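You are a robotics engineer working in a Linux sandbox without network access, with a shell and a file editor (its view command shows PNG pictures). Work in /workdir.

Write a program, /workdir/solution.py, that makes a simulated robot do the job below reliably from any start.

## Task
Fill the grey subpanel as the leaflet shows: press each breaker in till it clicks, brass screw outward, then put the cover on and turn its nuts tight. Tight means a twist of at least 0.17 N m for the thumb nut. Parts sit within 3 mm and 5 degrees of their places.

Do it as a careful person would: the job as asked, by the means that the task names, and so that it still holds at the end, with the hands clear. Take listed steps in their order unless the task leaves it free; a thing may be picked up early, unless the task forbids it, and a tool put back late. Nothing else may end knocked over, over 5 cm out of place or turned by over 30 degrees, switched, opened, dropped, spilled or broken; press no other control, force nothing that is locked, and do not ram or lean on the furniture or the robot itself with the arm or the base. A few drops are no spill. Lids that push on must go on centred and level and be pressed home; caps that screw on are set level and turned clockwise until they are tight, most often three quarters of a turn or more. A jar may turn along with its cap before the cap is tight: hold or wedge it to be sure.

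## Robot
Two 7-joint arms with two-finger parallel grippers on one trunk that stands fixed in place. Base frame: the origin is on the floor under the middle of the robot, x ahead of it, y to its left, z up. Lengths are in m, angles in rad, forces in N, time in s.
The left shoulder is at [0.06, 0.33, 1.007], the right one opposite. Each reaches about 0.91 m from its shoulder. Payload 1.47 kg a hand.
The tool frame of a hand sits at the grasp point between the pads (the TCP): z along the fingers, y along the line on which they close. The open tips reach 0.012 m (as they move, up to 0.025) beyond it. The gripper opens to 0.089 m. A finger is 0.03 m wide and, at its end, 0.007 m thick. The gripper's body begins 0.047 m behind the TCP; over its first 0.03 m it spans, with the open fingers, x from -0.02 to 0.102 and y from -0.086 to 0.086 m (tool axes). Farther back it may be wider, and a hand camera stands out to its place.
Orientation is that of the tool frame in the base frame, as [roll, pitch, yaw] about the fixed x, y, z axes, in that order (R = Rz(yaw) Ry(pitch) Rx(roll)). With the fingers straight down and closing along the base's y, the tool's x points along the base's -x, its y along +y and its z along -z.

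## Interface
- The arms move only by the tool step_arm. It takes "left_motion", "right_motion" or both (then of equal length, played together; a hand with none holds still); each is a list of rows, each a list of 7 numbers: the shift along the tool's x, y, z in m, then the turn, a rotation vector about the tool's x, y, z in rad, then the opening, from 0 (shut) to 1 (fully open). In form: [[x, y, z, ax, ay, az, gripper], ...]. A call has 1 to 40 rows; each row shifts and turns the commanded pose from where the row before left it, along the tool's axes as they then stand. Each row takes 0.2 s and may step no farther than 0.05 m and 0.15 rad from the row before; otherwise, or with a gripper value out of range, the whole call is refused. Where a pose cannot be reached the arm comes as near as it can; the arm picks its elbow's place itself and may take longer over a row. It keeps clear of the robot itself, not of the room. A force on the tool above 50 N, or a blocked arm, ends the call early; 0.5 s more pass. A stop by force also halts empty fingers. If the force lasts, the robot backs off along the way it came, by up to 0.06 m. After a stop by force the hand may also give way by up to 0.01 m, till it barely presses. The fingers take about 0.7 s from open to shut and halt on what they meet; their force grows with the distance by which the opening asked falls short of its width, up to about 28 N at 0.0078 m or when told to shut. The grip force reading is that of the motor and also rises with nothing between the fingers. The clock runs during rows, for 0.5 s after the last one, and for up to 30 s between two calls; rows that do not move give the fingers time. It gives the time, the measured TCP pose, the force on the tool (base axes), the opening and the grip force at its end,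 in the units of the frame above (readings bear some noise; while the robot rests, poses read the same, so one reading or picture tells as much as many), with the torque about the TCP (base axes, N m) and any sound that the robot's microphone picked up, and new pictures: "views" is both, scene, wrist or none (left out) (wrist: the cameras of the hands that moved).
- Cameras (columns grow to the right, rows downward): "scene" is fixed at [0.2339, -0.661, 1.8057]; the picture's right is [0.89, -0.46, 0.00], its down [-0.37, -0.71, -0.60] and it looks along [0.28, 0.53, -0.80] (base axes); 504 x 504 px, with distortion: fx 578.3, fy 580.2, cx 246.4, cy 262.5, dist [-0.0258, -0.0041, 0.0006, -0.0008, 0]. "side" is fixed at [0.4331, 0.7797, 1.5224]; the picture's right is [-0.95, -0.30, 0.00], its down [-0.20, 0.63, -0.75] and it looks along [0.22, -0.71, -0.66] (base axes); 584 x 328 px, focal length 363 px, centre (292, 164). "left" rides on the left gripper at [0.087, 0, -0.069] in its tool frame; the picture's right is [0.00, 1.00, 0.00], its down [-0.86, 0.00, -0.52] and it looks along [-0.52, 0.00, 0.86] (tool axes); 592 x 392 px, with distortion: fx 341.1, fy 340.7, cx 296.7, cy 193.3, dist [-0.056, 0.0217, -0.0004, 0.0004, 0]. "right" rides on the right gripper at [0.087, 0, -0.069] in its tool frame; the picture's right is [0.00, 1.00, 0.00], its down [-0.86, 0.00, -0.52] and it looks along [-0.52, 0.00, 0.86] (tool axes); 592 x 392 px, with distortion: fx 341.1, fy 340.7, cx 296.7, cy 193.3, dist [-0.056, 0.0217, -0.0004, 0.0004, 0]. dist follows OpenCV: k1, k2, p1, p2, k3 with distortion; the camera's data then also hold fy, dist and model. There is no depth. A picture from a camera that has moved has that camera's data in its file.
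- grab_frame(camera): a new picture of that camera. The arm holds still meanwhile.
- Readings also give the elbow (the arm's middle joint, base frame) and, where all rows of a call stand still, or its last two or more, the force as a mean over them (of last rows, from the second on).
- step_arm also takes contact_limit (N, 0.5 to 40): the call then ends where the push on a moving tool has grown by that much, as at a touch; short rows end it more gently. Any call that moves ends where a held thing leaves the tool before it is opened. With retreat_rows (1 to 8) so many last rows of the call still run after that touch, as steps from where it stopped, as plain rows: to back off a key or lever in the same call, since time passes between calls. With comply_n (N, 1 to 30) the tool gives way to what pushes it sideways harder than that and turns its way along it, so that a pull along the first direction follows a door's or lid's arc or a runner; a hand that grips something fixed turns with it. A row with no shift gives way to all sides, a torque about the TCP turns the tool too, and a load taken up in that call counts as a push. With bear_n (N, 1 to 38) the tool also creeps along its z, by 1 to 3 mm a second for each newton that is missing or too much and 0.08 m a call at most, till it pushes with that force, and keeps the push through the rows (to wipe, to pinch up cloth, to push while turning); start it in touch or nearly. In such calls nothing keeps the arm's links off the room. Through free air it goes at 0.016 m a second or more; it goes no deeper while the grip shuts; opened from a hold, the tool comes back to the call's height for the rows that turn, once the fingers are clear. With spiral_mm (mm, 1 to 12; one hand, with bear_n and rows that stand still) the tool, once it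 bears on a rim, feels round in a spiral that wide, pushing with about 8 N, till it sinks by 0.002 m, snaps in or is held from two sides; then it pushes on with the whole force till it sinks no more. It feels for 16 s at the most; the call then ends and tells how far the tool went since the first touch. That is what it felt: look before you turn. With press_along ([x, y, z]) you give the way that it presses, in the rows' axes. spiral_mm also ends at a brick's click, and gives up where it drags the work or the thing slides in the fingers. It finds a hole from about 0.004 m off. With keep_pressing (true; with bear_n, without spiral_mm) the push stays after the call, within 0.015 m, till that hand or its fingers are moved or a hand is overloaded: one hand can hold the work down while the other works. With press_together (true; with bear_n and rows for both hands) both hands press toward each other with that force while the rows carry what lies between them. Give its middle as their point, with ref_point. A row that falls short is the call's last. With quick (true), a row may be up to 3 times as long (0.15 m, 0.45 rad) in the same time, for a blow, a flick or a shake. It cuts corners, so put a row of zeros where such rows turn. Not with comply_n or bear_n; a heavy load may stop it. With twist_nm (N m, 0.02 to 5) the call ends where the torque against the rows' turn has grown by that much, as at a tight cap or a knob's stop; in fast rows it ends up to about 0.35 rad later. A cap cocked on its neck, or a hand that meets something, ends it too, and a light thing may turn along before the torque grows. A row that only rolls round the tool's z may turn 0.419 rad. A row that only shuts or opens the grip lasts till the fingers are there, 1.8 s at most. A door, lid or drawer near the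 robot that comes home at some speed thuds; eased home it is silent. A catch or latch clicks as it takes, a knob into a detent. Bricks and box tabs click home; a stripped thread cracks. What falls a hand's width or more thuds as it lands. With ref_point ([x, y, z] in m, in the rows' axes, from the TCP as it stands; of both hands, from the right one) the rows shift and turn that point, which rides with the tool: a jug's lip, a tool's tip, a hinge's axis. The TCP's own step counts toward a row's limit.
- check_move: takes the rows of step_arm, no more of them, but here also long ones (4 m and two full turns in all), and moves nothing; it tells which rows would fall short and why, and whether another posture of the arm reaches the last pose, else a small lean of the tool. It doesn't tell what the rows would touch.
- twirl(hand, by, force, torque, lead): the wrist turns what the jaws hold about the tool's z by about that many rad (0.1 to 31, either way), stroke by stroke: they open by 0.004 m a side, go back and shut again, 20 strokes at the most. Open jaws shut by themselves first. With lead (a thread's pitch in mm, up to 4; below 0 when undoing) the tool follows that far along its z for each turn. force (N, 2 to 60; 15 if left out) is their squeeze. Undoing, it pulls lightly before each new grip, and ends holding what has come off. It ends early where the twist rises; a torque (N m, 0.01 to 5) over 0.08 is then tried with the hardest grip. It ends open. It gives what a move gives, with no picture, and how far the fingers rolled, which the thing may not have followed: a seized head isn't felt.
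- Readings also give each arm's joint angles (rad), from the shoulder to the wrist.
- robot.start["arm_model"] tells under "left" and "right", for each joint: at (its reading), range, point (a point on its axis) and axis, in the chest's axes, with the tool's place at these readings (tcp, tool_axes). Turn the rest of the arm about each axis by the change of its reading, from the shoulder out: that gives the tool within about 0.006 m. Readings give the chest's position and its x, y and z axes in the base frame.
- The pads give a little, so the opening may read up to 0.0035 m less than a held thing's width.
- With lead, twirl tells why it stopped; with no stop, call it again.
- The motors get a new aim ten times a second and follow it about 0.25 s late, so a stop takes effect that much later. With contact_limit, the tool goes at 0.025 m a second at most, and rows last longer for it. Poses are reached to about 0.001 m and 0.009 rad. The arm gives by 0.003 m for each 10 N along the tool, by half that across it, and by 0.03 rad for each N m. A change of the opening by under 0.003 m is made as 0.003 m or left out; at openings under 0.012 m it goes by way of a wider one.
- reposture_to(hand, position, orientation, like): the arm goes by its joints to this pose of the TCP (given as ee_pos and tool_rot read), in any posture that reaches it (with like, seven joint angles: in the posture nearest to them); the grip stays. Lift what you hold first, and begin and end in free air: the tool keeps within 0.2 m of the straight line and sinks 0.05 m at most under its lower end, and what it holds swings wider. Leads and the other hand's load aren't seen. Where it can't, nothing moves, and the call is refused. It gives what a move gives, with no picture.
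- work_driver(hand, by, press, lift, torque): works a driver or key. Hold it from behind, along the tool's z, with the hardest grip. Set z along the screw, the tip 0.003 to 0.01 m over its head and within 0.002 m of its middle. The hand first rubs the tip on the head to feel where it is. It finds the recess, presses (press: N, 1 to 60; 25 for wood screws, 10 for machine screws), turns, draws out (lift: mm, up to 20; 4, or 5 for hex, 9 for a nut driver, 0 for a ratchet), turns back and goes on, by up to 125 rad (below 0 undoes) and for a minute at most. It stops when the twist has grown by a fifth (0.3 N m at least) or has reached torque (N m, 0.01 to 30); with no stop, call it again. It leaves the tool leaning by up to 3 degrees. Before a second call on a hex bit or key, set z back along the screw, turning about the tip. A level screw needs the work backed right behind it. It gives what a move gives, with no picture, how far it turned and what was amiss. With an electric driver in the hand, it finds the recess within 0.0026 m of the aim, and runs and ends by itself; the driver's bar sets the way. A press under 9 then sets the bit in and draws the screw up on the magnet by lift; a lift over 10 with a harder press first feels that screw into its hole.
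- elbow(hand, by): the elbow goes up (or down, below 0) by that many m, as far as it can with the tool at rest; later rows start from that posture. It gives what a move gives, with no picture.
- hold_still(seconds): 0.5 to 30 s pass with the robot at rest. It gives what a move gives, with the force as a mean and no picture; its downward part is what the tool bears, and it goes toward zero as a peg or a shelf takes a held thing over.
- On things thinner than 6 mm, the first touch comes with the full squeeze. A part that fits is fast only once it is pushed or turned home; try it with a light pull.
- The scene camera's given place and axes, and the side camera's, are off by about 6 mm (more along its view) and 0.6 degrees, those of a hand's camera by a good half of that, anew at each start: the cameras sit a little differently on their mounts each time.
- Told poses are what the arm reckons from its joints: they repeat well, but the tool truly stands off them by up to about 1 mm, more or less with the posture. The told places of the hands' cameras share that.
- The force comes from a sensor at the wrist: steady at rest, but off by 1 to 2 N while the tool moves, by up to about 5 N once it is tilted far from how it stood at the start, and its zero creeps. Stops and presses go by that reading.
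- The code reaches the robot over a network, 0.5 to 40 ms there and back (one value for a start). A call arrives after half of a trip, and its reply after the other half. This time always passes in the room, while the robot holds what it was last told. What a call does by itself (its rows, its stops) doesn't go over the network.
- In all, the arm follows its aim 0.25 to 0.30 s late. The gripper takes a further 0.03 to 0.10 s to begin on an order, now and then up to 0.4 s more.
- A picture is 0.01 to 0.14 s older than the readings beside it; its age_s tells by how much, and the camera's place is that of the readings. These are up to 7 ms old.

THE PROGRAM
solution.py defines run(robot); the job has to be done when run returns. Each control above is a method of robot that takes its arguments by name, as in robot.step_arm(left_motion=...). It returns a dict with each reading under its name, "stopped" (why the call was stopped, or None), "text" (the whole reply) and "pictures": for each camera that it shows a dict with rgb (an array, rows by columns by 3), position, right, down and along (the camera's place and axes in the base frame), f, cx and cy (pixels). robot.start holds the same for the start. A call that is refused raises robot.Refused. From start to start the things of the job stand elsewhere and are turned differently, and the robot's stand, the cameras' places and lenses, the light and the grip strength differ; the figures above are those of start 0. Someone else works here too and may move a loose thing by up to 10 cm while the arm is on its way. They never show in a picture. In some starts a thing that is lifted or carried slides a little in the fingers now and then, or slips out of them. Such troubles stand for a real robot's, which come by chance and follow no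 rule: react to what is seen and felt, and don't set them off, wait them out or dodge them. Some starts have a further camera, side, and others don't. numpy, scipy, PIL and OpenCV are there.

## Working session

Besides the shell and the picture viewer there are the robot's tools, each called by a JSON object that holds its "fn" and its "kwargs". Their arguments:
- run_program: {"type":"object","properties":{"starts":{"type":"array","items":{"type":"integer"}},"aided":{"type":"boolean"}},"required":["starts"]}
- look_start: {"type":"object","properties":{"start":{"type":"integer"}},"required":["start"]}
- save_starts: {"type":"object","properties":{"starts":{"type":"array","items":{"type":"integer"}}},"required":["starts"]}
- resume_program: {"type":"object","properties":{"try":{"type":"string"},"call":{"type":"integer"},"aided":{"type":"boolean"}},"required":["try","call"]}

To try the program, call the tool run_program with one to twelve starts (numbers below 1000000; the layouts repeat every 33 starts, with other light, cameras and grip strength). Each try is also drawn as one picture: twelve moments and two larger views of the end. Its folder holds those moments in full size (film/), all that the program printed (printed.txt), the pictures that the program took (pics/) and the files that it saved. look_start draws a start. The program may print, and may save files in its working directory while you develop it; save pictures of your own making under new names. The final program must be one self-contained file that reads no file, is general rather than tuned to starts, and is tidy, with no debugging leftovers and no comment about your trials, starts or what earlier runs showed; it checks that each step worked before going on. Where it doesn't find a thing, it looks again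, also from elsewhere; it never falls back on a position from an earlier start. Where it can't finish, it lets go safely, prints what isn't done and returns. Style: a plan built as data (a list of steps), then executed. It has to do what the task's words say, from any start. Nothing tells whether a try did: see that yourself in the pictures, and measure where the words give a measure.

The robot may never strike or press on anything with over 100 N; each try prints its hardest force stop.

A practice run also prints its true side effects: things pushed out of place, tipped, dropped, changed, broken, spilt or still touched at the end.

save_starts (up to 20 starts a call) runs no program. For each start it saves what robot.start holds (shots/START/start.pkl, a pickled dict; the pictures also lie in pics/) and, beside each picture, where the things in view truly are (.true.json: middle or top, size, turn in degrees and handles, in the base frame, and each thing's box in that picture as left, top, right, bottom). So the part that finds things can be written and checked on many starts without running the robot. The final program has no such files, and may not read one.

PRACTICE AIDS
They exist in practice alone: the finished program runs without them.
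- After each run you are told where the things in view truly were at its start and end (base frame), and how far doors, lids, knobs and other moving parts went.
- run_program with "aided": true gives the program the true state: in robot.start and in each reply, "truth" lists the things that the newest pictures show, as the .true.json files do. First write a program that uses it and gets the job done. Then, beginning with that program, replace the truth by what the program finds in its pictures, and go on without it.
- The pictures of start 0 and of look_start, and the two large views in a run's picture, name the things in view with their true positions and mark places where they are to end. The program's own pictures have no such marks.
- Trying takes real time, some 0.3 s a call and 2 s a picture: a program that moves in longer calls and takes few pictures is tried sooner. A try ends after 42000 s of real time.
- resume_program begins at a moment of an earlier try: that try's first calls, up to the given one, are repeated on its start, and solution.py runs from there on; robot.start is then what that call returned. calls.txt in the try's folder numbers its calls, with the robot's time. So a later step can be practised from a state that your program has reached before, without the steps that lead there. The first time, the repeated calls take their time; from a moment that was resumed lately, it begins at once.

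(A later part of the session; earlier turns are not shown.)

```bash
cd /workdir; wc -l src/* dev/log.py; cat build.sh; cat src/a_geometry.py
```

```text
  348 src/a_geometry.py
  270 src/b_vision.py
  151 src/c_scene.py
  206 src/d_arm.py
  220 src/e_planner.py
  359 src/f_job.py
   91 dev/log.py
 1645 total
#!/bin/bash
# usage: build.sh [dev files...]
cd /workdir; cat src/[a-z]_*.py "$@" > solution.py; python -m py_compile solution.py
"""Fill the subpanel as its leaflet shows, put the cover on and turn the thumb nuts tight.

Every thing is a few convex solids. The hand cameras are calibrated on the panel, things are found and
followed by fitting their edges to the pictures, and grasps are chosen by reach and clearance. The job is
the list PLAN; each step is carried out, checked and, if need be, put right before the next one begins.
"""
import itertools
from collections import Counter
from dataclasses import dataclass
from functools import cache, cached_property

import cv2
import numpy as np
from numpy.linalg import inv, norm
from scipy.spatial import ConvexHull, Delaunay
from scipy.spatial.transform import Rotation

MM = 0.001
X, Y, Z = np.eye(3)


# ---------------------------------------------------------------- poses (4 x 4, metres and degrees)

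def shift(*xyz):
    pose = np.eye(4)
    pose[:3, 3] = np.ravel(xyz)
    return pose


def spin(axis, degrees=1.0):
    pose = np.eye(4)
    pose[:3, :3] = Rotation.from_rotvec(np.radians(degrees) * np.asarray(axis)).as_matrix()
    return pose


def up(pose, height):
    return shift(0, 0, height) @ pose


def place(pose, points):
    """Points of a frame as seen from outside; a stack of poses gives a stack of them."""
    if pose.ndim > 2:
        return points @ pose[:, :3, :3].transpose(0, 2, 1) + pose[:, None, :3, 3]
    return np.asarray(points) @ pose[:3, :3].T + pose[:3, 3]


def nudge(pose, step, pivot):
    """Shift a pose by step[:3] and turn it about the pivot by step[3:] (radians)."""
    return shift(pivot + step[:3]) @ spin(np.degrees(step[3:])) @ shift(-pivot) @ pose


def offset(pose, goal, point=(0, 0, 0)):
    """The shift of a point and the turn (radians) that take a pose to the goal."""
    turn = Rotation.from_matrix(goal[:3, :3] @ pose[:3, :3].T).as_rotvec()
    return np.r_[place(goal, point) - place(pose, point), turn]


def close(pose, goal, distance, degrees, point=(0, 0, 0)):
    miss = offset(pose, goal, point)
    return norm(miss[:3]) < distance and norm(miss[3:]) < np.radians(degrees)


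def tilt(poses):
    """The angle between the z axis and straight up."""
    return np.degrees(np.arccos(np.clip(poses[..., 2, 2], -1, 1)))


def grid(*axes):
    return np.array(list(itertools.product(*map(np.atleast_1d, axes))), float)


# ---------------------------------------------------------------- shapes (given in millimetres)

# Colour of a surface: mean and spread of log(red / green), log(blue / green) and log(brightness).
TINTS = {
    "red": ((0.82, -0.13, 4.5), (0.27, 0.16, 1.5)),
    "blue": ((-0.30, 0.36, 4.5), (0.17, 0.17, 1.5)),
    "green": ((-0.43, -0.39, 4.4), (0.16, 0.16, 1.5)),
    "white": ((0.04, -0.09, 5.35), (0.10, 0.13, 0.65)),
    "black": ((0.05, -0.07, 3.9), (0.09, 0.13, 0.6)),
    "grey": ((0.02, -0.05, 5.1), (0.09, 0.13, 0.6)),
    "brass": ((0.16, -0.68, 4.8), (0.17, 0.30, 1.0)),
    "copper": ((0.55, -0.50, 4.8), (0.17, 0.25, 1.0)),
    "orange": ((0.70, -0.65, 4.8), (0.25, 0.30, 1.2)),
}
GAZES = Rotation.random(300, random_state=1).apply(Z)


def box(xs, ys, zs, bevel=0):
    """A box whose top edges may be bevelled."""
    if not bevel:
        return grid(xs, ys, zs)
    inset = np.array([bevel, -bevel])
    return np.vstack([grid(xs, ys, (zs[0], zs[1] - bevel)), grid(xs + inset, ys + inset, zs[1])])


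def ring(x, y, radius, zs, sides=12):
    angles = np.arange(sides) * 2 * np.pi / sides
    return np.array([(x + radius * np.cos(a), y + radius * np.sin(a), z) for a in angles for z in np.atleast_1d(zs)])


def both(half):
    return np.array([-half, half])


class Shape:
    """Convex solids and flat marks on them, with sample points on their edges and probes of their colours."""

    def __init__(self, solids, marks=(), probes=(), step=3, round_=False):
        self.round = round_
        hulls = [ConvexHull(solid * MM) for solid in solids]
        faces = [np.unique(hull.equations.round(6), axis=0) for hull in hulls]
        self.planes = np.array([np.resize(f, (max(map(len, faces)), 4)) for f in faces])
        self.solids = [solid * MM for solid in solids]
        self.corners = np.vstack(self.solids)
        self.centre = (self.corners.min(0) + self.corners.max(0)) / 2
        self.radius = norm(self.corners - self.centre, axis=1).max()

        lines = []
        for hull in hulls:
            for i, k in itertools.product(range(len(hull.simplices)), range(3)):
                j = hull.neighbors[i, k]
                normals = hull.equations[[i, j], :3]
                if j > i and normals[0] @ normals[1] < 0.995:
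                    lines.append((*hull.points[np.delete(hull.simplices[i], k)], normals))
        for mark in marks:
            outline = mark[ConvexHull(mark[:, :2]).vertices] * MM
            lines += [(a, b, np.array([Z, -Z])) for a, b in zip(outline, np.roll(outline, 1, 0))]
        samples = []
        for a, b, normals in lines:
            length = norm(b - a)
            if length > 4 * MM or abs(b - a)[2] < 1e-6:
                count = max(1, round(length / (step * MM)))
                samples += [(a + (b - a) * (k + 0.5) / count, (b - a) / length, normals) for k in range(count)]
        points, tangents, normals = map(np.array, zip(*samples))
        seam = (normals[..., 2].max(1) > 0.99) & (self.depth(points + 0.3 * MM * (normals.sum(1) - 2 * Z)) > 0)
        real = (self.depth(points) < 0.1 * MM) & ~(seam & (np.abs(normals[..., 2]).min(1) < 0.01))
        self.points, self.tangents, self.normals = points[real], tangents[real], normals[real]
        self.sharp = np.einsum("ij,ij->i", self.normals[:, 0], self.normals[:, 1]) < 0.8
        self.probes = np.vstack([np.zeros((0, 3))] + [p for _, p in probes]) * MM
        self.tints = np.array([list(TINTS).index(name) for name, p in probes for _ in p], int)

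    def depth(self, points):
        """How deep each point lies in the shape; below zero outside."""
        return -(np.tensordot(points, self.planes[..., :3], (-1, -1)) + self.planes[..., 3]).max(-1).min(-1)

    def hides(self, points, eye):
        start = np.tensordot(points, self.planes[..., :3], (-1, -1)) + self.planes[..., 3] + 0.1 * MM
        slope = self.planes[..., :3] @ eye + self.planes[..., 3] + 0.1 * MM - start
        cut = -start / np.where(np.abs(slope) < 1e-12, 1e-12, slope)
        enter = np.where(slope < 0, cut, 0).max(-1).clip(min=0)
        leave = np.where(slope >= 0, cut, 1).min(-1).clip(max=1)
        return (enter < leave).any(-1)

    def shows(self, eye, which=slice(None)):
        """Which edge samples make an edge for an eye in the shape's own frame."""
        points = self.points[which]
        facing = np.einsum("ijk,ik->ij", self.normals[which], eye - points) > 0
        return np.where(self.sharp[which], facing.any(1), facing[:, 0] != facing[:, 1]) & ~self.hides(points, eye)

    @cached_property
    def sketch(self):
        """A few edge samples and the probes, and which of them show along each of the GAZES."""
        eyes = self.centre + 0.25 * GAZES
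        some = np.random.default_rng(0).permutation(len(self.points))[:int(120 + 1000 * self.radius)]
        shown = np.array([np.r_[self.shows(eye, some), ~self.hides(self.probes, eye)] for eye in eyes])
        points = np.vstack([self.points[some], self.probes]) - self.centre
        return points.astype(np.float32), self.tangents[some].astype(np.float32), shown


PITCH = 25.4
NOSE_TOP = 64.2
RIM = 62.5
PANEL_HALF = np.array([0.110, 0.135])
STUD_TOP = 76.7
STUDS = grid(both(95), both(120), 0)
COVER_THICK = 3


def breaker_shape(tint, poles):
    """Origin under the middle, x toward the brass screw."""
    half = poles * PITCH / 2 - 0.25
    middles = (np.arange(poles) - (poles - 1) / 2) * PITCH
    across = both(half - 6)
    solids = [np.vstack([box((-22, 38), y + both(10.6), (2.4, 15)), grid((-19.6, 35.6), y + both(8.2), 0)])
              for y in middles]
    solids += [box(both(38), both(half), (15, 50.8)),
               box(both(20), both(half - 0.25), (50.8, NOSE_TOP), 1.5),
               box((4.5, 11.5), both(half - 6.05), (65.3, 70.8), 1.3)]
    probes = [(tint, grid((-33, -25), across, 51)), (tint, grid((-17, 1, 16), across, NOSE_TOP)),
              (tint, grid((-30, -10, 10, 30), both(half), (22, 44))), (tint, grid(both(10), both(half), 57)),
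              (tint, grid(both(38), across, (20, 46))), (tint, grid(-30, across, 15)),
              (tint, grid(-30 + both(2), middles, 51)),
              ("black", grid(8, across * (0.2 + 0.3 * poles), 70.8)), ("black", grid(8, both(half - 6.05), 67.5)),
              ("black", grid((-14, 8, 30), both(half - 1.85), 7)), ("black", grid((-14, 8, 30), across, 0)),
              ("brass", grid(30 + both(2), middles, 52))]
    return Shape(solids, [ring(30, y, 3.4, 52, 12) for y in middles], probes)


def panel_shape():
    """Origin under the middle, the cable gland on the +y wall."""
    slots = (np.arange(8) - 3.5) * PITCH
    solids = [box(both(110), both(135), (0, 10)), box(both(15.1), both(102.9), (0, 22.6))]
    for side in (-1, 1):
        xs = side * np.array([15, 79])
        for y in (np.arange(9) - 4) * PITCH:
            solids.append(np.vstack([grid(xs, y + both(1.76), (0, 18.5)), grid(xs, y, 22.6)]))
        solids += [box(side * np.array([78, 84.1]), both(103.9), (0, 21)),
                   box(side * np.array([107, 110]), both(135), (0, RIM)),
                   box(both(109.7), side * np.array([132, 135]), (0, RIM))]
    for x, y, _ in STUDS:
        solids += [box(np.sign(x) * np.array([83, 109]), np.sign(y) * np.array([108, 134]), (RIM - 3, RIM)),
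                   ring(x, y, 3, (RIM, STUD_TOP))]
    solids.append(ring(0, 35, 16, (135, 156))[:, [0, 2, 1]])
    probes = [("copper", grid(both(8), slots, 22.6)), ("black", grid(0, slots[1:] - PITCH / 2, 22.6)),
              ("orange", grid((-5, 0, 5), (144, 147, 150, 153), 51)), ("grey", grid(both(87), both(112), RIM))]
    return Shape(solids, [grid(both(15.1), y + both(6.4), 22.6) for y in slots], probes, step=6)


def cover_shape():
    """Origin under the middle of the plate, the yellow label at -x."""
    plate = (0, COVER_THICK)
    solids = [box(both(18.3), both(135), plate), box(both(6), both(42), (15.4, 27), 1.5)]
    for side in (-1, 1):
        solids += [box(side * np.array([60.3, 110]), both(135), plate),
                   box(both(110), side * np.array([102.2, 135]), plate),
                   box(both(5), side * np.array([30, 40]), (COVER_THICK, 16))]
    marks = [ring(x, y, 4.1, COVER_THICK) for x, y, _ in STUDS] + [grid((-97, -75), both(55.1), COVER_THICK)]
    probes = [("grey", grid((-103, -68, -13, 13, 68, 103), (-110, -70, 70, 110), COVER_THICK)),
              ("grey", grid((70, 85, 100), (-40, 0, 40), COVER_THICK)), ("black", grid(0, (-30, -10, 10, 30), 27)),
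              ("brass", grid((-94, -78), np.linspace(-50, 50, 6), COVER_THICK))]
    return Shape(solids, marks, probes, step=5)


def nut_shape():
    """Origin under the middle; a knurled wheel on a collar."""
    probes = [("brass", ring(0, 0, 7.5, (4.6, 15), 6)), ("brass", ring(0, 0, 10.4, 10, 6))]
    solids = [ring(0, 0, 10.4, (4.6, 15), 24), ring(0, 0, 6.5, (0, 4.6))]
    return Shape(solids, [ring(0, 0, 3, 15)], probes, round_=True)


POLES = {"main": 2, "double": 2, "red": 1, "blue": 1, "white": 1}
SHAPES = {kind: breaker_shape({"main": "black", "double": "green"}.get(kind, kind), poles)
          for kind, poles in POLES.items()}
SHAPES.update(panel=panel_shape(), cover=cover_shape(), nut=nut_shape())
UPRIGHT = np.eye(4)
TOPPLED = {kind: [spin(X, 90), spin(X, -90), spin(Y, 90), spin(Y, -90)] for kind in POLES}
TOPPLED.update(nut=[spin(X, 90), spin(X, 180)], cover=[])


@dataclass(eq=False)
class Thing:
    kind: str
    pose: np.ndarray
    fitted: bool = False
    held: bool = False

    @property
    def shape(self):
        return SHAPES[self.kind]

    @property
    def centre(self):
        return place(self.pose, self.shape.centre)

    def depth(self, points):
        return self.shape.depth(place(inv(self.pose), points))


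class Terrain:
    """The height of the bench and of what stands on it, on a millimetre grid."""
    CORNER, CELLS = np.array([0.25, -0.75]), np.array([800, 1500])

    def __init__(self, level, things):
        self.level = level
        self.tops = {0: np.full(self.CELLS, level, np.float32)}
        for thing in things:
            for solid, planes in zip(thing.shape.solids, thing.shape.planes):
                cells = np.array(self.cells(place(thing.pose, solid)))
                patch = tuple(slice(low, high + 1) for low, high in zip(cells.min(1), cells.max(1)))
                x, y = np.mgrid[patch][..., None] * MM + self.CORNER[:, None, None, None]
                a, b, c, d = (planes @ inv(thing.pose)).T
                c = np.where(np.abs(c) < 1e-9, 1e-9, c)
                z = -(a * x + b * y + d) / c
                top, bottom = z[..., c > 0].min(-1), z[..., c < 0].max(-1)
                self.tops[0][patch] = np.maximum(self.tops[0][patch], np.where(top >= bottom, top, 0))

    def cells(self, points):
        return tuple(((points[..., k] - self.CORNER[k]) / MM + 0.5).astype(int).clip(0, self.CELLS[k] - 1)
                     for k in range(2))

    def height(self, points, berth):
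        """The greatest height within so many millimetres of each point."""
        if berth not in self.tops:
            disc = cv2.getStructuringElement(cv2.MORPH_ELLIPSE, (2 * berth + 1,) * 2)
            self.tops[berth] = cv2.dilate(self.tops[0], disc)
        return self.tops[berth][self.cells(points)]

    def bare(self, points, berth):
        return self.height(points, berth) < self.level + MM

    def room(self, tools, openings):
        """How far the hand could come straight down from each of these poses."""
        room = np.zeros(len(tools))
        millimetres = np.rint(np.broadcast_to(openings, len(tools)) / MM).astype(int)
        for opening in np.unique(millimetres):
            which = millimetres == opening
            tips, rest = (place(tools[which], points) for points in hand_points(opening))
            room[which] = np.minimum((tips[..., 2] - self.height(tips, 1)).min(1),
                                     (rest[..., 2] - self.height(rest, 7)).min(1) - 3 * MM)
        return room


# ---------------------------------------------------------------- the gripper

FULLY_OPEN = 0.0888
CAMERA = np.array([0.087, 0, -0.069])
GAZE = np.array([-0.516, 0, 0.857])
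DOWN = spin(X, 180)
PAD_HALF = 0.015


def tip(width):
    """How far the finger tips reach beyond the TCP at an opening."""
    return 0.025 - 0.013 * (max(width - 0.014, 0) / 0.075) ** 2.3


def finger_boxes(width):
    """Pad, backing, knuckle and link of both fingers, as ranges along the tool's axes."""
    parts = [(15, (0, 7), (0, 42)), (9, (0, 13), (9, 50)), (12, (3, 22), (37, 70)), (12, (8, 45), (52, 72))]
    return [(both(half) * MM, side * (width / 2 + np.array(out) * MM), tip(width) - np.array(back) * MM)
            for side in (-1, 1) for half, out, back in parts]




@cache
def hand_points(millimetres):
    """Points on the finger tips, and on the rest of the hand with its camera and wrist, at an opening."""
    def skin(boxes, step):
        clouds = [grid(*(np.linspace(a, b, int(abs(b - a) / step) + 2) for a, b in ranges)) for ranges in boxes]
        return np.vstack([c[((c == c.min(0)) | (c == c.max(0))).any(1)] for c in clouds])

    boxes = finger_boxes(millimetres * MM)
    body = skin([((-0.02, 0.102), both(0.086), (-0.047, -0.077))], 0.014)
    wrist = ring(0, 0, 55, np.arange(-260, -76, 26), 18) * MM
    stroke = tip((millimetres - 9) * MM) - tip(millimetres * MM)
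    return skin(boxes[0:2] + boxes[4:6], 0.004) + stroke * Z, np.vstack([skin(boxes[2:4] + boxes[6:8], 0.01), body, wrist])
```

```bash
cd /workdir; cat src/d_arm.py
```

```text
# ---------------------------------------------------------------- the arms

HEADROOM = 0.1


class Arm:
    """One arm. The robot takes only relative rows, so aim keeps track of where they have led."""

    def __init__(self, robot, name, scene):
        self.robot, self.name, self.scene = robot, name, scene
        self.side = 1 if name == "left" else -1
        self.shoulder = np.array([0.06, 0.33 * self.side, 1.007])
        self.park = leaning(0, 0)
        self.park[:3, 3] = 0.45, 0.42 * self.side, 1.02
        self.mount = np.eye(4)
        self.load = self.hold = self.load_width = None
        self.sounds = []
        self.read(robot.start)
        self.aim, self.opening = self.pose, self.width

    def read(self, reply):
        self.pose = shift(reply[self.name + "_ee_pos"])
        self.pose[:3, :3] = Rotation.from_euler("xyz", reply[self.name + "_tool_rot"]).as_matrix()
        self.force = np.array(reply[self.name + "_wrist_force"])
        self.moment = np.array(reply[self.name + "_moment"])
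        self.width = reply[self.name + "_grip_width"]
        self.roll = np.degrees(reply[self.name + "_joint angles"][6]) * self.side
        self.stopped = reply.get("stopped")
        if self.stopped:
            self.aim = self.pose
        if reply.get("heard"):
            self.sounds.append(str(reply["heard"]))
        if self.load:
            self.load.pose = self.pose @ inv(self.hold)
            if abs(self.width - self.load_width) > 4 * MM:
                self.load_width = self.width
                raise Setback(f"the {self.load.kind} slipped from the fingers")

    def take(self, thing, hold):
        self.load, self.hold, self.load_width = thing, hold, self.width
        thing.held = True

    def release(self):
        thing, self.load = self.load, None
        thing.held = False
        return thing

    # Reach

    def slack(self, poses):
        """How much farther the arm could stretch at these tool poses."""
        along = poses[..., :3, 2]
        wrist = poses[..., :3, 3] - 0.247 * along - self.shoulder
        return 0.649 - np.hypot((wrist * along).sum(-1), norm(np.cross(wrist, along), axis=-1) - 0.076)

    def winding(self, poses, near=0):
        """The bearing of the wrist from the shoulder, and the tool's turn about the vertical beyond it."""
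        wrist = poses[..., :3, 3] - 0.247 * poses[..., :3, 2] - self.shoulder
        bearing = np.degrees(np.arctan2(wrist[..., 1], wrist[..., 0]))
        turn = np.degrees(np.arctan2(poses[..., 1, 0] + poses[..., 0, 1], poses[..., 0, 0] - poses[..., 1, 1]))
        return bearing, near + (turn - bearing - near + 180) % 360 - 180

    def strain(self, poses):
        """How awkward these tool poses are for the arm; endless where it cannot come to them from above."""
        slack = np.minimum(self.slack(poses), self.slack(up(poses, 0.08)) + 0.004)
        winding, lean = np.abs(self.winding(poses)[1]), 180 - tilt(poses)
        poor_view = ((poses[..., 2, 0] - 0.4) / 0.3) ** 2
        cost = ((0.035 - slack).clip(0) / 0.02) ** 2 + (lean / 46) ** 6 + (winding / 150) ** 4 + poor_view
        return np.where((slack > 0.008) & (slack < 0.36) & (winding < 160) & (lean < 58), cost, np.inf)

    def within_reach(self, pose, margin):
        outward = (pose[:3, 3] - 0.247 * pose[:3, 2] - self.shoulder) * [1, 1, 0]
        return shift(min(0, self.slack(pose) - margin) * outward / norm(outward)) @ pose

    def aloft(self, pose):
        """The pose, raised if need be until the hand and its load pass over everything on the bench."""
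        points = list(hand_points(round(self.width / MM)))
        if self.load:
            points.append(place(inv(self.hold), self.load.shape.corners))
        return up(pose, max(0, self.scene.level + HEADROOM - place(pose, np.vstack(points))[:, 2].min()))

    def path(self, start, goal, step, turn):
        """Poses from start to goal that turn the way the wrist allows and keep an upright load upright."""
        wound = abs(self.winding(start)[1]) > 162
        sweep = sum(self.winding(goal)) - sum(self.winding(start, self.roll if wound else 0))
        rest = np.degrees(offset(start, spin(Z, -sweep) @ goal)[3:])
        way = goal[:3, 3] - start[:3, 3]
        count = int(max(1, np.ceil(norm(way) / step), np.ceil((abs(sweep) + norm(rest)) / turn)))
        for part in np.arange(1, count) / count:
            pose = spin(Z, part * sweep) @ spin(rest, part) @ start
            pose[:3, 3] = start[:3, 3] + part * way
            yield self.within_reach(pose, min(0.01, self.slack(start), self.slack(goal)))
        yield goal

    def route(self, start, goal, step=0.03, turn=7.5):
        """Poses that lead straight up from start, and over everything to a pose above the goal."""
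        first, last = self.aloft(start), self.aloft(goal)
        return [*self.line(start, first, step), *map(self.aloft, self.path(first, last, step, turn))]

    @staticmethod
    def line(start, goal, step, turn=4):
        way = offset(start, goal)
        count = int(np.ceil(max(norm(way[:3]) / step, np.degrees(norm(way[3:])) / turn) - 1e-6))
        return [nudge(start, way * (k + 1) / count, start[:3, 3]) for k in range(count)]

    def rows(self, poses):
        steps = [offset(np.eye(4), inv(a) @ b) for a, b in zip([self.aim, *poses], poses)]
        return [[*map(float, step), float(min(1, self.opening / FULLY_OPEN))] for step in steps]

    def can_visit(self, *goals):
        """Whether the robot itself finds that the arm can come down on these poses in turn."""
        poses = [self.aim]
        for goal in goals:
            poses += [*self.route(poses[-1], goal, step=0.2, turn=30), goal]
        try:
            reply = self.robot.check_move(**{self.name + "_motion": self.rows(poses[1:])})
        except self.robot.Refused:
            return False
        return not reply.get(self.name + " hand would fall short")

    # Motion

    def follow(self, poses, still=0, **options):
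        """Play one row for each pose. Gives the reason if the robot stopped early."""
        poses = [*poses, *[[self.aim, *poses][-1]] * still]
        self.stopped = None
        while poses and not self.stopped:
            rows = self.rows(poses[:40])
            self.aim, poses = poses[:40][-1], poses[40:]
            self.read(self.robot.step_arm(**{self.name + "_motion": rows}, **options))
        return self.stopped

    def move(self, goal, step=0.02, **options):
        return self.follow(self.line(self.aim, goal, step), **options)

    def touch(self, goal, limit):
        """Go toward the goal until the push on the tool has grown by limit. Tells whether it has."""
        return bool(self.move(goal, step=0.005, contact_limit=limit))

    def grip(self, opening):
        self.opening = opening
        self.follow([], still=1)

    def settle(self, goal, within, points=np.zeros((1, 3))):
        """Trim the arm's landing error until these points of the tool are where the goal has them."""
        for attempt in range(7):
            if norm((place(goal, points) - place(self.pose, points)) * [1, 1, 0.3], axis=1).max() < within:
                break
            self.aim = nudge(goal, -offset(self.pose, goal) * (0.55 if attempt else 0.9), goal[:3, 3])
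            if self.move(goal, step=0.01):
                return
        self.aim = goal

    def rise(self):
        self.move(self.aloft(self.aim))

    def travel(self, goal, opening=None):
        """Go through free air to the goal, or to the lowest safe height above it."""
        if opening is not None and opening != self.opening:
            self.rise()
            self.opening = opening
        if self.follow(self.route(self.aim, goal), still=1):
            raise Setback(f"the {self.name} arm was stopped: {self.stopped}")
        if not close(self.pose, self.aim, 0.008, 4):
            self.reposture(self.aim)

    def reposture(self, goal):
        """Let the arm find another posture for a pose that it fell short of."""
        self.aim = self.pose
        try:
            self.rise()
            self.read(self.robot.reposture_to(hand=self.name, position=up(goal, 0.06)[:3, 3].tolist(),
                                              orientation=Rotation.from_matrix(goal[:3, :3]).as_euler("xyz").tolist()))
        except self.robot.Refused:
            pass
        self.aim = self.pose
        if not close(self.pose, up(goal, 0.06), 0.02, 6) or self.move(goal) or not close(self.pose, goal, 0.008, 4):
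            self.aim = self.pose
            raise Setback(f"the {self.name} arm fell short")

    # Sight

    def look(self):
        reply = self.robot.grab_frame(camera=self.name)
        return View(reply["pictures"][self.name], self.mount, self.pose, self.width, self.name)

    def look_at(self, point, turn, lean, distance):
        """Look at a point, from a heading that is counted outward from the line from the shoulder."""
        bearing = np.degrees(np.arctan2(*(point - self.shoulder)[1::-1]))
        pose = leaning(bearing + turn * self.side, lean)
        pose = shift(point - place(pose, CAMERA + distance * GAZE)) @ pose
        self.travel(self.within_reach(pose, 0.02), FULLY_OPEN)
        return self.look()


def leaning(turn, lean):
    """The tool pointing down, its camera side toward the heading turn and the wrist leaning back from that."""
    return spin(Z, turn) @ spin(Y, -lean) @ DOWN


def pinch(point, turn, lean, width):
    """The tool pose that has the low corner of the pads at a point."""
    pose = leaning(turn, lean)
    return shift(np.array(point) - place(pose, [-PAD_HALF, 0, tip(width)])) @ pose
```

```bash
cd /workdir; cat src/e_planner.py
```

```text
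# ---------------------------------------------------------------- choosing grasps and places

GRASP = np.dtype([("hold", float, (4, 4)), ("width", float), ("opening", float), ("cost", float)])
MARGIN = 2 * MM
LET_GO = 6 * MM


def grips(kind):
    """Where a kind may be gripped: points between the pads, turns of the hand, width, spare opening, penalty."""
    if kind == "cover":
        return [([(0, 0, 24)], (90, 270), 12, 20, 0)]
    if kind == "nut":
        return [([(0, 0, 10)], range(0, 360, 10), 22, 14, 0)]
    width = POLES[kind] * PITCH - 0.5
    return [(grid((-5, 0, 5), 0, 57), (0, 180), width, 9, 0), ([(0, 0, 38)], (0, 180), width, 9, 1),
            ([(0, 0, 38)], (90, 270), 76, 10, 3), ([(0, 0, 60)], (90, 270), 40, 9, 3),
            (grid((-2, 8, 18), 0, 72), (0, 180), width - 12.1, 9, 3)]


@cache
def all_grasps(kind):
    ways = []
    for points, turns, width, spare, penalty in grips(kind):
        for point, turn, lean in itertools.product(points, turns, range(-180, 180, 5)):
            hold = shift(np.array(point) * MM) @ leaning(turn, lean) @ shift(0, 0, 0.012 - tip(width * MM))
            ways += [(hold, width * MM, (width + spare) * MM, penalty),
                     (hold, width * MM, (width + 0.55 * spare) * MM, penalty + 1)]
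    return np.array(ways, GRASP)


def grasps(thing, terrain):
    """The ways to take a thing as it lies, each as deep as its surroundings allow."""
    ways = all_grasps(thing.kind)
    tools = thing.pose @ ways["hold"]
    from_above = (tools[:, 2, 2] < -0.5) & (np.abs(tools[:, 2, 1]) < 0.45)
    ways, tools = ways[from_above], tools[from_above]
    upward = Z - tools[:, 2, 1, None] * tools[:, :3, 1]
    for _ in range(2):
        tools[:, :3, 3] += upward * (MARGIN - terrain.room(tools, ways["opening"])).clip(min=0)[:, None]
    ways["hold"] = inv(thing.pose) @ tools
    pad = grid(np.arange(-14.25, 15, 1.5), 0, np.arange(-41.25, 0, 1.5)) * MM
    firm = {"nut": 50, "cover": 250}.get(thing.kind, 450)
    for way in ways:
        points = place(way["hold"], pad + [0, way["width"] / 2 - MM, tip(way["width"])])
        points = points[thing.shape.depth(points) > 0]
        if len(points) < 4:
            way["cost"] = np.inf
        else:
            lever = norm((place(thing.pose, (points.mean(0) - thing.shape.centre)) - thing.pose[:3, 3])[:2])
            way["cost"] += np.sqrt(max(1, firm / (2.25 * len(points)))) * (1.5 + lever / 0.02) - 1.5
    return ways[np.isfinite(ways["cost"]) & (terrain.room(tools, ways["opening"]) > MARGIN / 2)]


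@cache
def free_grasps(kind, attitude):
    """The grasps of a kind that lies alone in one of its attitudes (0 is upright)."""
    thing = Thing(kind, resting(kind, attitude, (0.7, 0), 0, 0.5))
    return grasps(thing, Terrain(0.5, [thing]))


def resting(kind, attitude, spot, turn, level):
    shape, pose = SHAPES[kind], spin(Z, turn) @ [UPRIGHT, *TOPPLED[kind]][attitude]
    middle = place(pose, shape.centre)
    return shift(spot[0] - middle[0], spot[1] - middle[1], level - place(pose, shape.corners)[:, 2].min()) @ pose


def landing(arm, ways, pose, terrain, drop=0, most=40):
    """The costs of these grasps with their thing at a pose. The fingers may let go up to drop above it."""
    tools = pose @ ways["hold"]
    costs = ways["cost"] + arm.strain(tools)
    best = np.argsort(costs)[:min(most, np.isfinite(costs).sum())]
    short = (MARGIN / 2 - terrain.room(tools[best], ways["width"][best] + LET_GO)).clip(min=0)
    total = np.full(len(ways), np.inf)
    total[best] = np.where(short <= drop + MARGIN / 2, costs[best] + short / 0.03, np.inf)
    return total


def priced(ways, costs):
    ways = ways[np.isfinite(costs)]
    ways["cost"] = costs[np.isfinite(costs)]
    return ways


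@dataclass
class Hop:
    """One carry: which arm takes which thing how, and where to."""
    cost: float
    arm: Arm
    thing: Thing
    grasp: np.void
    goal: np.ndarray
    final: bool


class Planner:
    def __init__(self, scene, arms):
        self.scene, self.arms = scene, arms
        self.chance = np.random.default_rng(0)
        self.doubt = 0
        self.worktop = self.battens = None

    def note_worktop(self):
        """Things may be set down among where they first stood, but not on the cover's battens."""
        self.worktop = Delaunay(np.vstack([place(t.pose, t.shape.corners)[:, :2] for t in self.scene.things]))
        self.battens = Thing("cover", self.scene.loose("cover")[0].pose)

    def terrain(self, without=None):
        return Terrain(self.scene.level, self.scene.others(without))

    def takes(self, thing):
        """For each arm, the ways it can take a thing. Doubt after setbacks makes it try other ways."""
        ways = grasps(thing, self.terrain())
        costs = ways["cost"] + self.doubt * self.chance.random(len(ways))
        return {arm: priced(ways, costs + arm.strain(thing.pose @ ways["hold"])) for arm in self.arms}

    def direct(self, thing, takes, seats, drop):
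        terrain = self.terrain(thing)
        for (arm, ways), seat in itertools.product(takes.items(), seats):
            costs = landing(arm, ways, seat, terrain, drop, most=400 // len(seats) + 20)
            yield from (Hop(costs[k], arm, thing, ways[k], seat, True) for k in np.argsort(costs)[:3])

    def spots(self, thing, attitude, count):
        """Free places on the bench for a thing, with room for the fingers around it."""
        if thing.kind == "cover":
            return [self.battens.pose]
        terrain = Terrain(self.scene.level, [self.battens, *self.scene.others(thing)])
        places = BENCH[terrain.bare(BENCH, 25) & (self.worktop.find_simplex(BENCH) >= 0)]
        found = []
        for spot in self.chance.permutation(np.tile(places, (4, 1))):
            pose = resting(thing.kind, attitude, spot, self.chance.uniform(0, 360), self.scene.level)
            points = place(pose, thing.shape.points[::5])
            if terrain.bare(points, 18).all() and (self.worktop.find_simplex(points[:, :2]) >= 0).all():
                found.append(pose)
            if len(found) == count:
                break
        return found

    def staged(self, thing, takes, seats, drop):
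        """Hops to the bench, rated also by how well the thing could go on from there to a seat or to its feet."""
        terrain = self.terrain(thing)
        upright = tilt(thing.pose) < 45
        for attitude in range(1 if upright else 1 + len(TOPPLED[thing.kind])):
            onward, ways = {}, free_grasps(thing.kind, attitude)
            for arm in self.arms:
                if attitude:
                    costs = ways["cost"] + 8 + ((180 - tilt(ways["hold"])) / 30) ** 4
                else:
                    costs = np.min([ways["cost"] + np.inf] + [landing(arm, ways, seat, terrain, drop, 400)
                                                             for seat in seats[::4]], 0)
                onward[arm] = priced(ways, costs)
            for spot in self.spots(thing, attitude, 150 if attitude else 500):
                later = min(landing(arm, onward[arm], spot, terrain, most=12).min(initial=40) for arm in self.arms)
                later = min(later, 40 if attitude else 20) + norm(spot[:3, 3] - thing.pose[:3, 3])
                for arm, ways in takes.items():
                    if len(ways):
                        costs = landing(arm, ways, spot, terrain, most=12)
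                        yield Hop(costs.min() + later + 2, arm, thing, ways[costs.argmin()], spot, False)

    def next_hop(self, things, seats, drop):
        """Straight to a seat if that is easy, else by way of the bench, else a neighbour is set aside first."""
        takes = {thing: self.takes(thing) for thing in things}
        hop = self.first_feasible(h for t in things for h in self.direct(t, takes[t], seats, drop))
        if not hop or hop.cost > 8:
            easiest = sorted(things, key=lambda t: min(ways["cost"].min(initial=99) for ways in takes[t].values()))
            hops = [h for t in easiest[:2] for h in self.staged(t, takes[t], seats, drop)]
            hop = self.first_feasible(hops + [hop] * bool(hop))
        neighbours = [other for other in self.scene.loose() if other not in things and other.kind != "cover"]
        for other in sorted(neighbours, key=lambda o: norm(o.centre - things[0].centre))[:0 if hop else 3]:
            hop = hop or self.first_feasible(self.staged(other, self.takes(other), [], 0))
        if not hop:
            raise Setback(f"there is no way to take the {things[0].kind}")
        return hop

    @staticmethod
    def first_feasible(hops):
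        for hop in sorted((hop for hop in hops if np.isfinite(hop.cost)), key=lambda hop: hop.cost)[:25]:
            if hop.arm.can_visit(hop.thing.pose @ hop.grasp["hold"], hop.goal @ hop.grasp["hold"]):
                return hop
        return None

    def resting_place(self, arm):
        """Where an arm can best set down what it holds."""
        thing, terrain = arm.load, self.terrain(arm.load)
        way = np.array([(arm.hold, arm.width, arm.width, 0)], GRASP)
        options = [(landing(arm, way, spot, terrain, 0.01)[0] + 5 * bool(attitude), spot)
                   for attitude in range(1 + len(TOPPLED[thing.kind])) for spot in self.spots(thing, attitude, 200)]
        cost, spot = min(options, key=lambda option: option[0], default=(np.inf, None))
        if np.isinf(cost):
            raise Setback(f"there is nowhere to set the {thing.kind} down")
        return spot

    def pressing(self, thing, arms):
        """The arm, and the pose of its shut fingers in a breaker's frame, for pressing beside the toggle."""
        ways = grid((-2, -6, -10, -13), range(0, 360, 10), range(12, 40, 3))
        holds = np.array([pinch((x * MM, 0, NOSE_TOP * MM), turn, lean, 0) for x, turn, lean in ways])
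        tools = thing.pose @ holds
        base = np.where(self.terrain().room(tools, 0) > -0.3 * MM, np.abs(ways[:, 0]) / 6, np.inf)
        costs = np.array([base + arm.strain(tools) + np.abs(arm.winding(tools)[1]) / 90 for arm in arms])
        costs += np.arange(len(arms))[:, None] + self.doubt * self.chance.random(costs.shape)
        if np.isinf(costs.min()):
            raise Setback("the breaker is out of reach")
        which, way = np.unravel_index(costs.argmin(), costs.shape)
        return arms[which], holds[way]

    def strokes(self, nut, seat):
        """The arm, its hold on a nut, and the widest clockwise sweep of headings in which it can turn it."""
        terrain, options = self.terrain(nut), []
        for arm, lean in itertools.product(self.arms, range(10, 40, 3)):
            hold = pinch((-0.0025 / np.tan(np.radians(lean)), 0, 0.003), 0, lean, 0.022)
            turns = np.arange(100, -101, -5) + arm.winding(seat @ hold)[0] - np.degrees(offset(UPRIGHT, seat)[5])
            tools = np.array([seat @ spin(Z, turn) @ hold for turn in turns])
            fine = (arm.strain(tools) < 3) & (arm.slack(tools) > 0.015) & (terrain.room(tools, 0.036) > MM)
            for ok, run in itertools.groupby(zip(fine, turns), key=lambda pair: pair[0]):
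                sweep = [turn for _, turn in run]
                options += [(len(sweep) - lean / 4, arm, hold, sweep)] * int(ok and len(sweep) > 6)
        if not options:
            raise Setback("the nut is out of reach")
        return max(options, key=lambda option: option[0])[1:]
```

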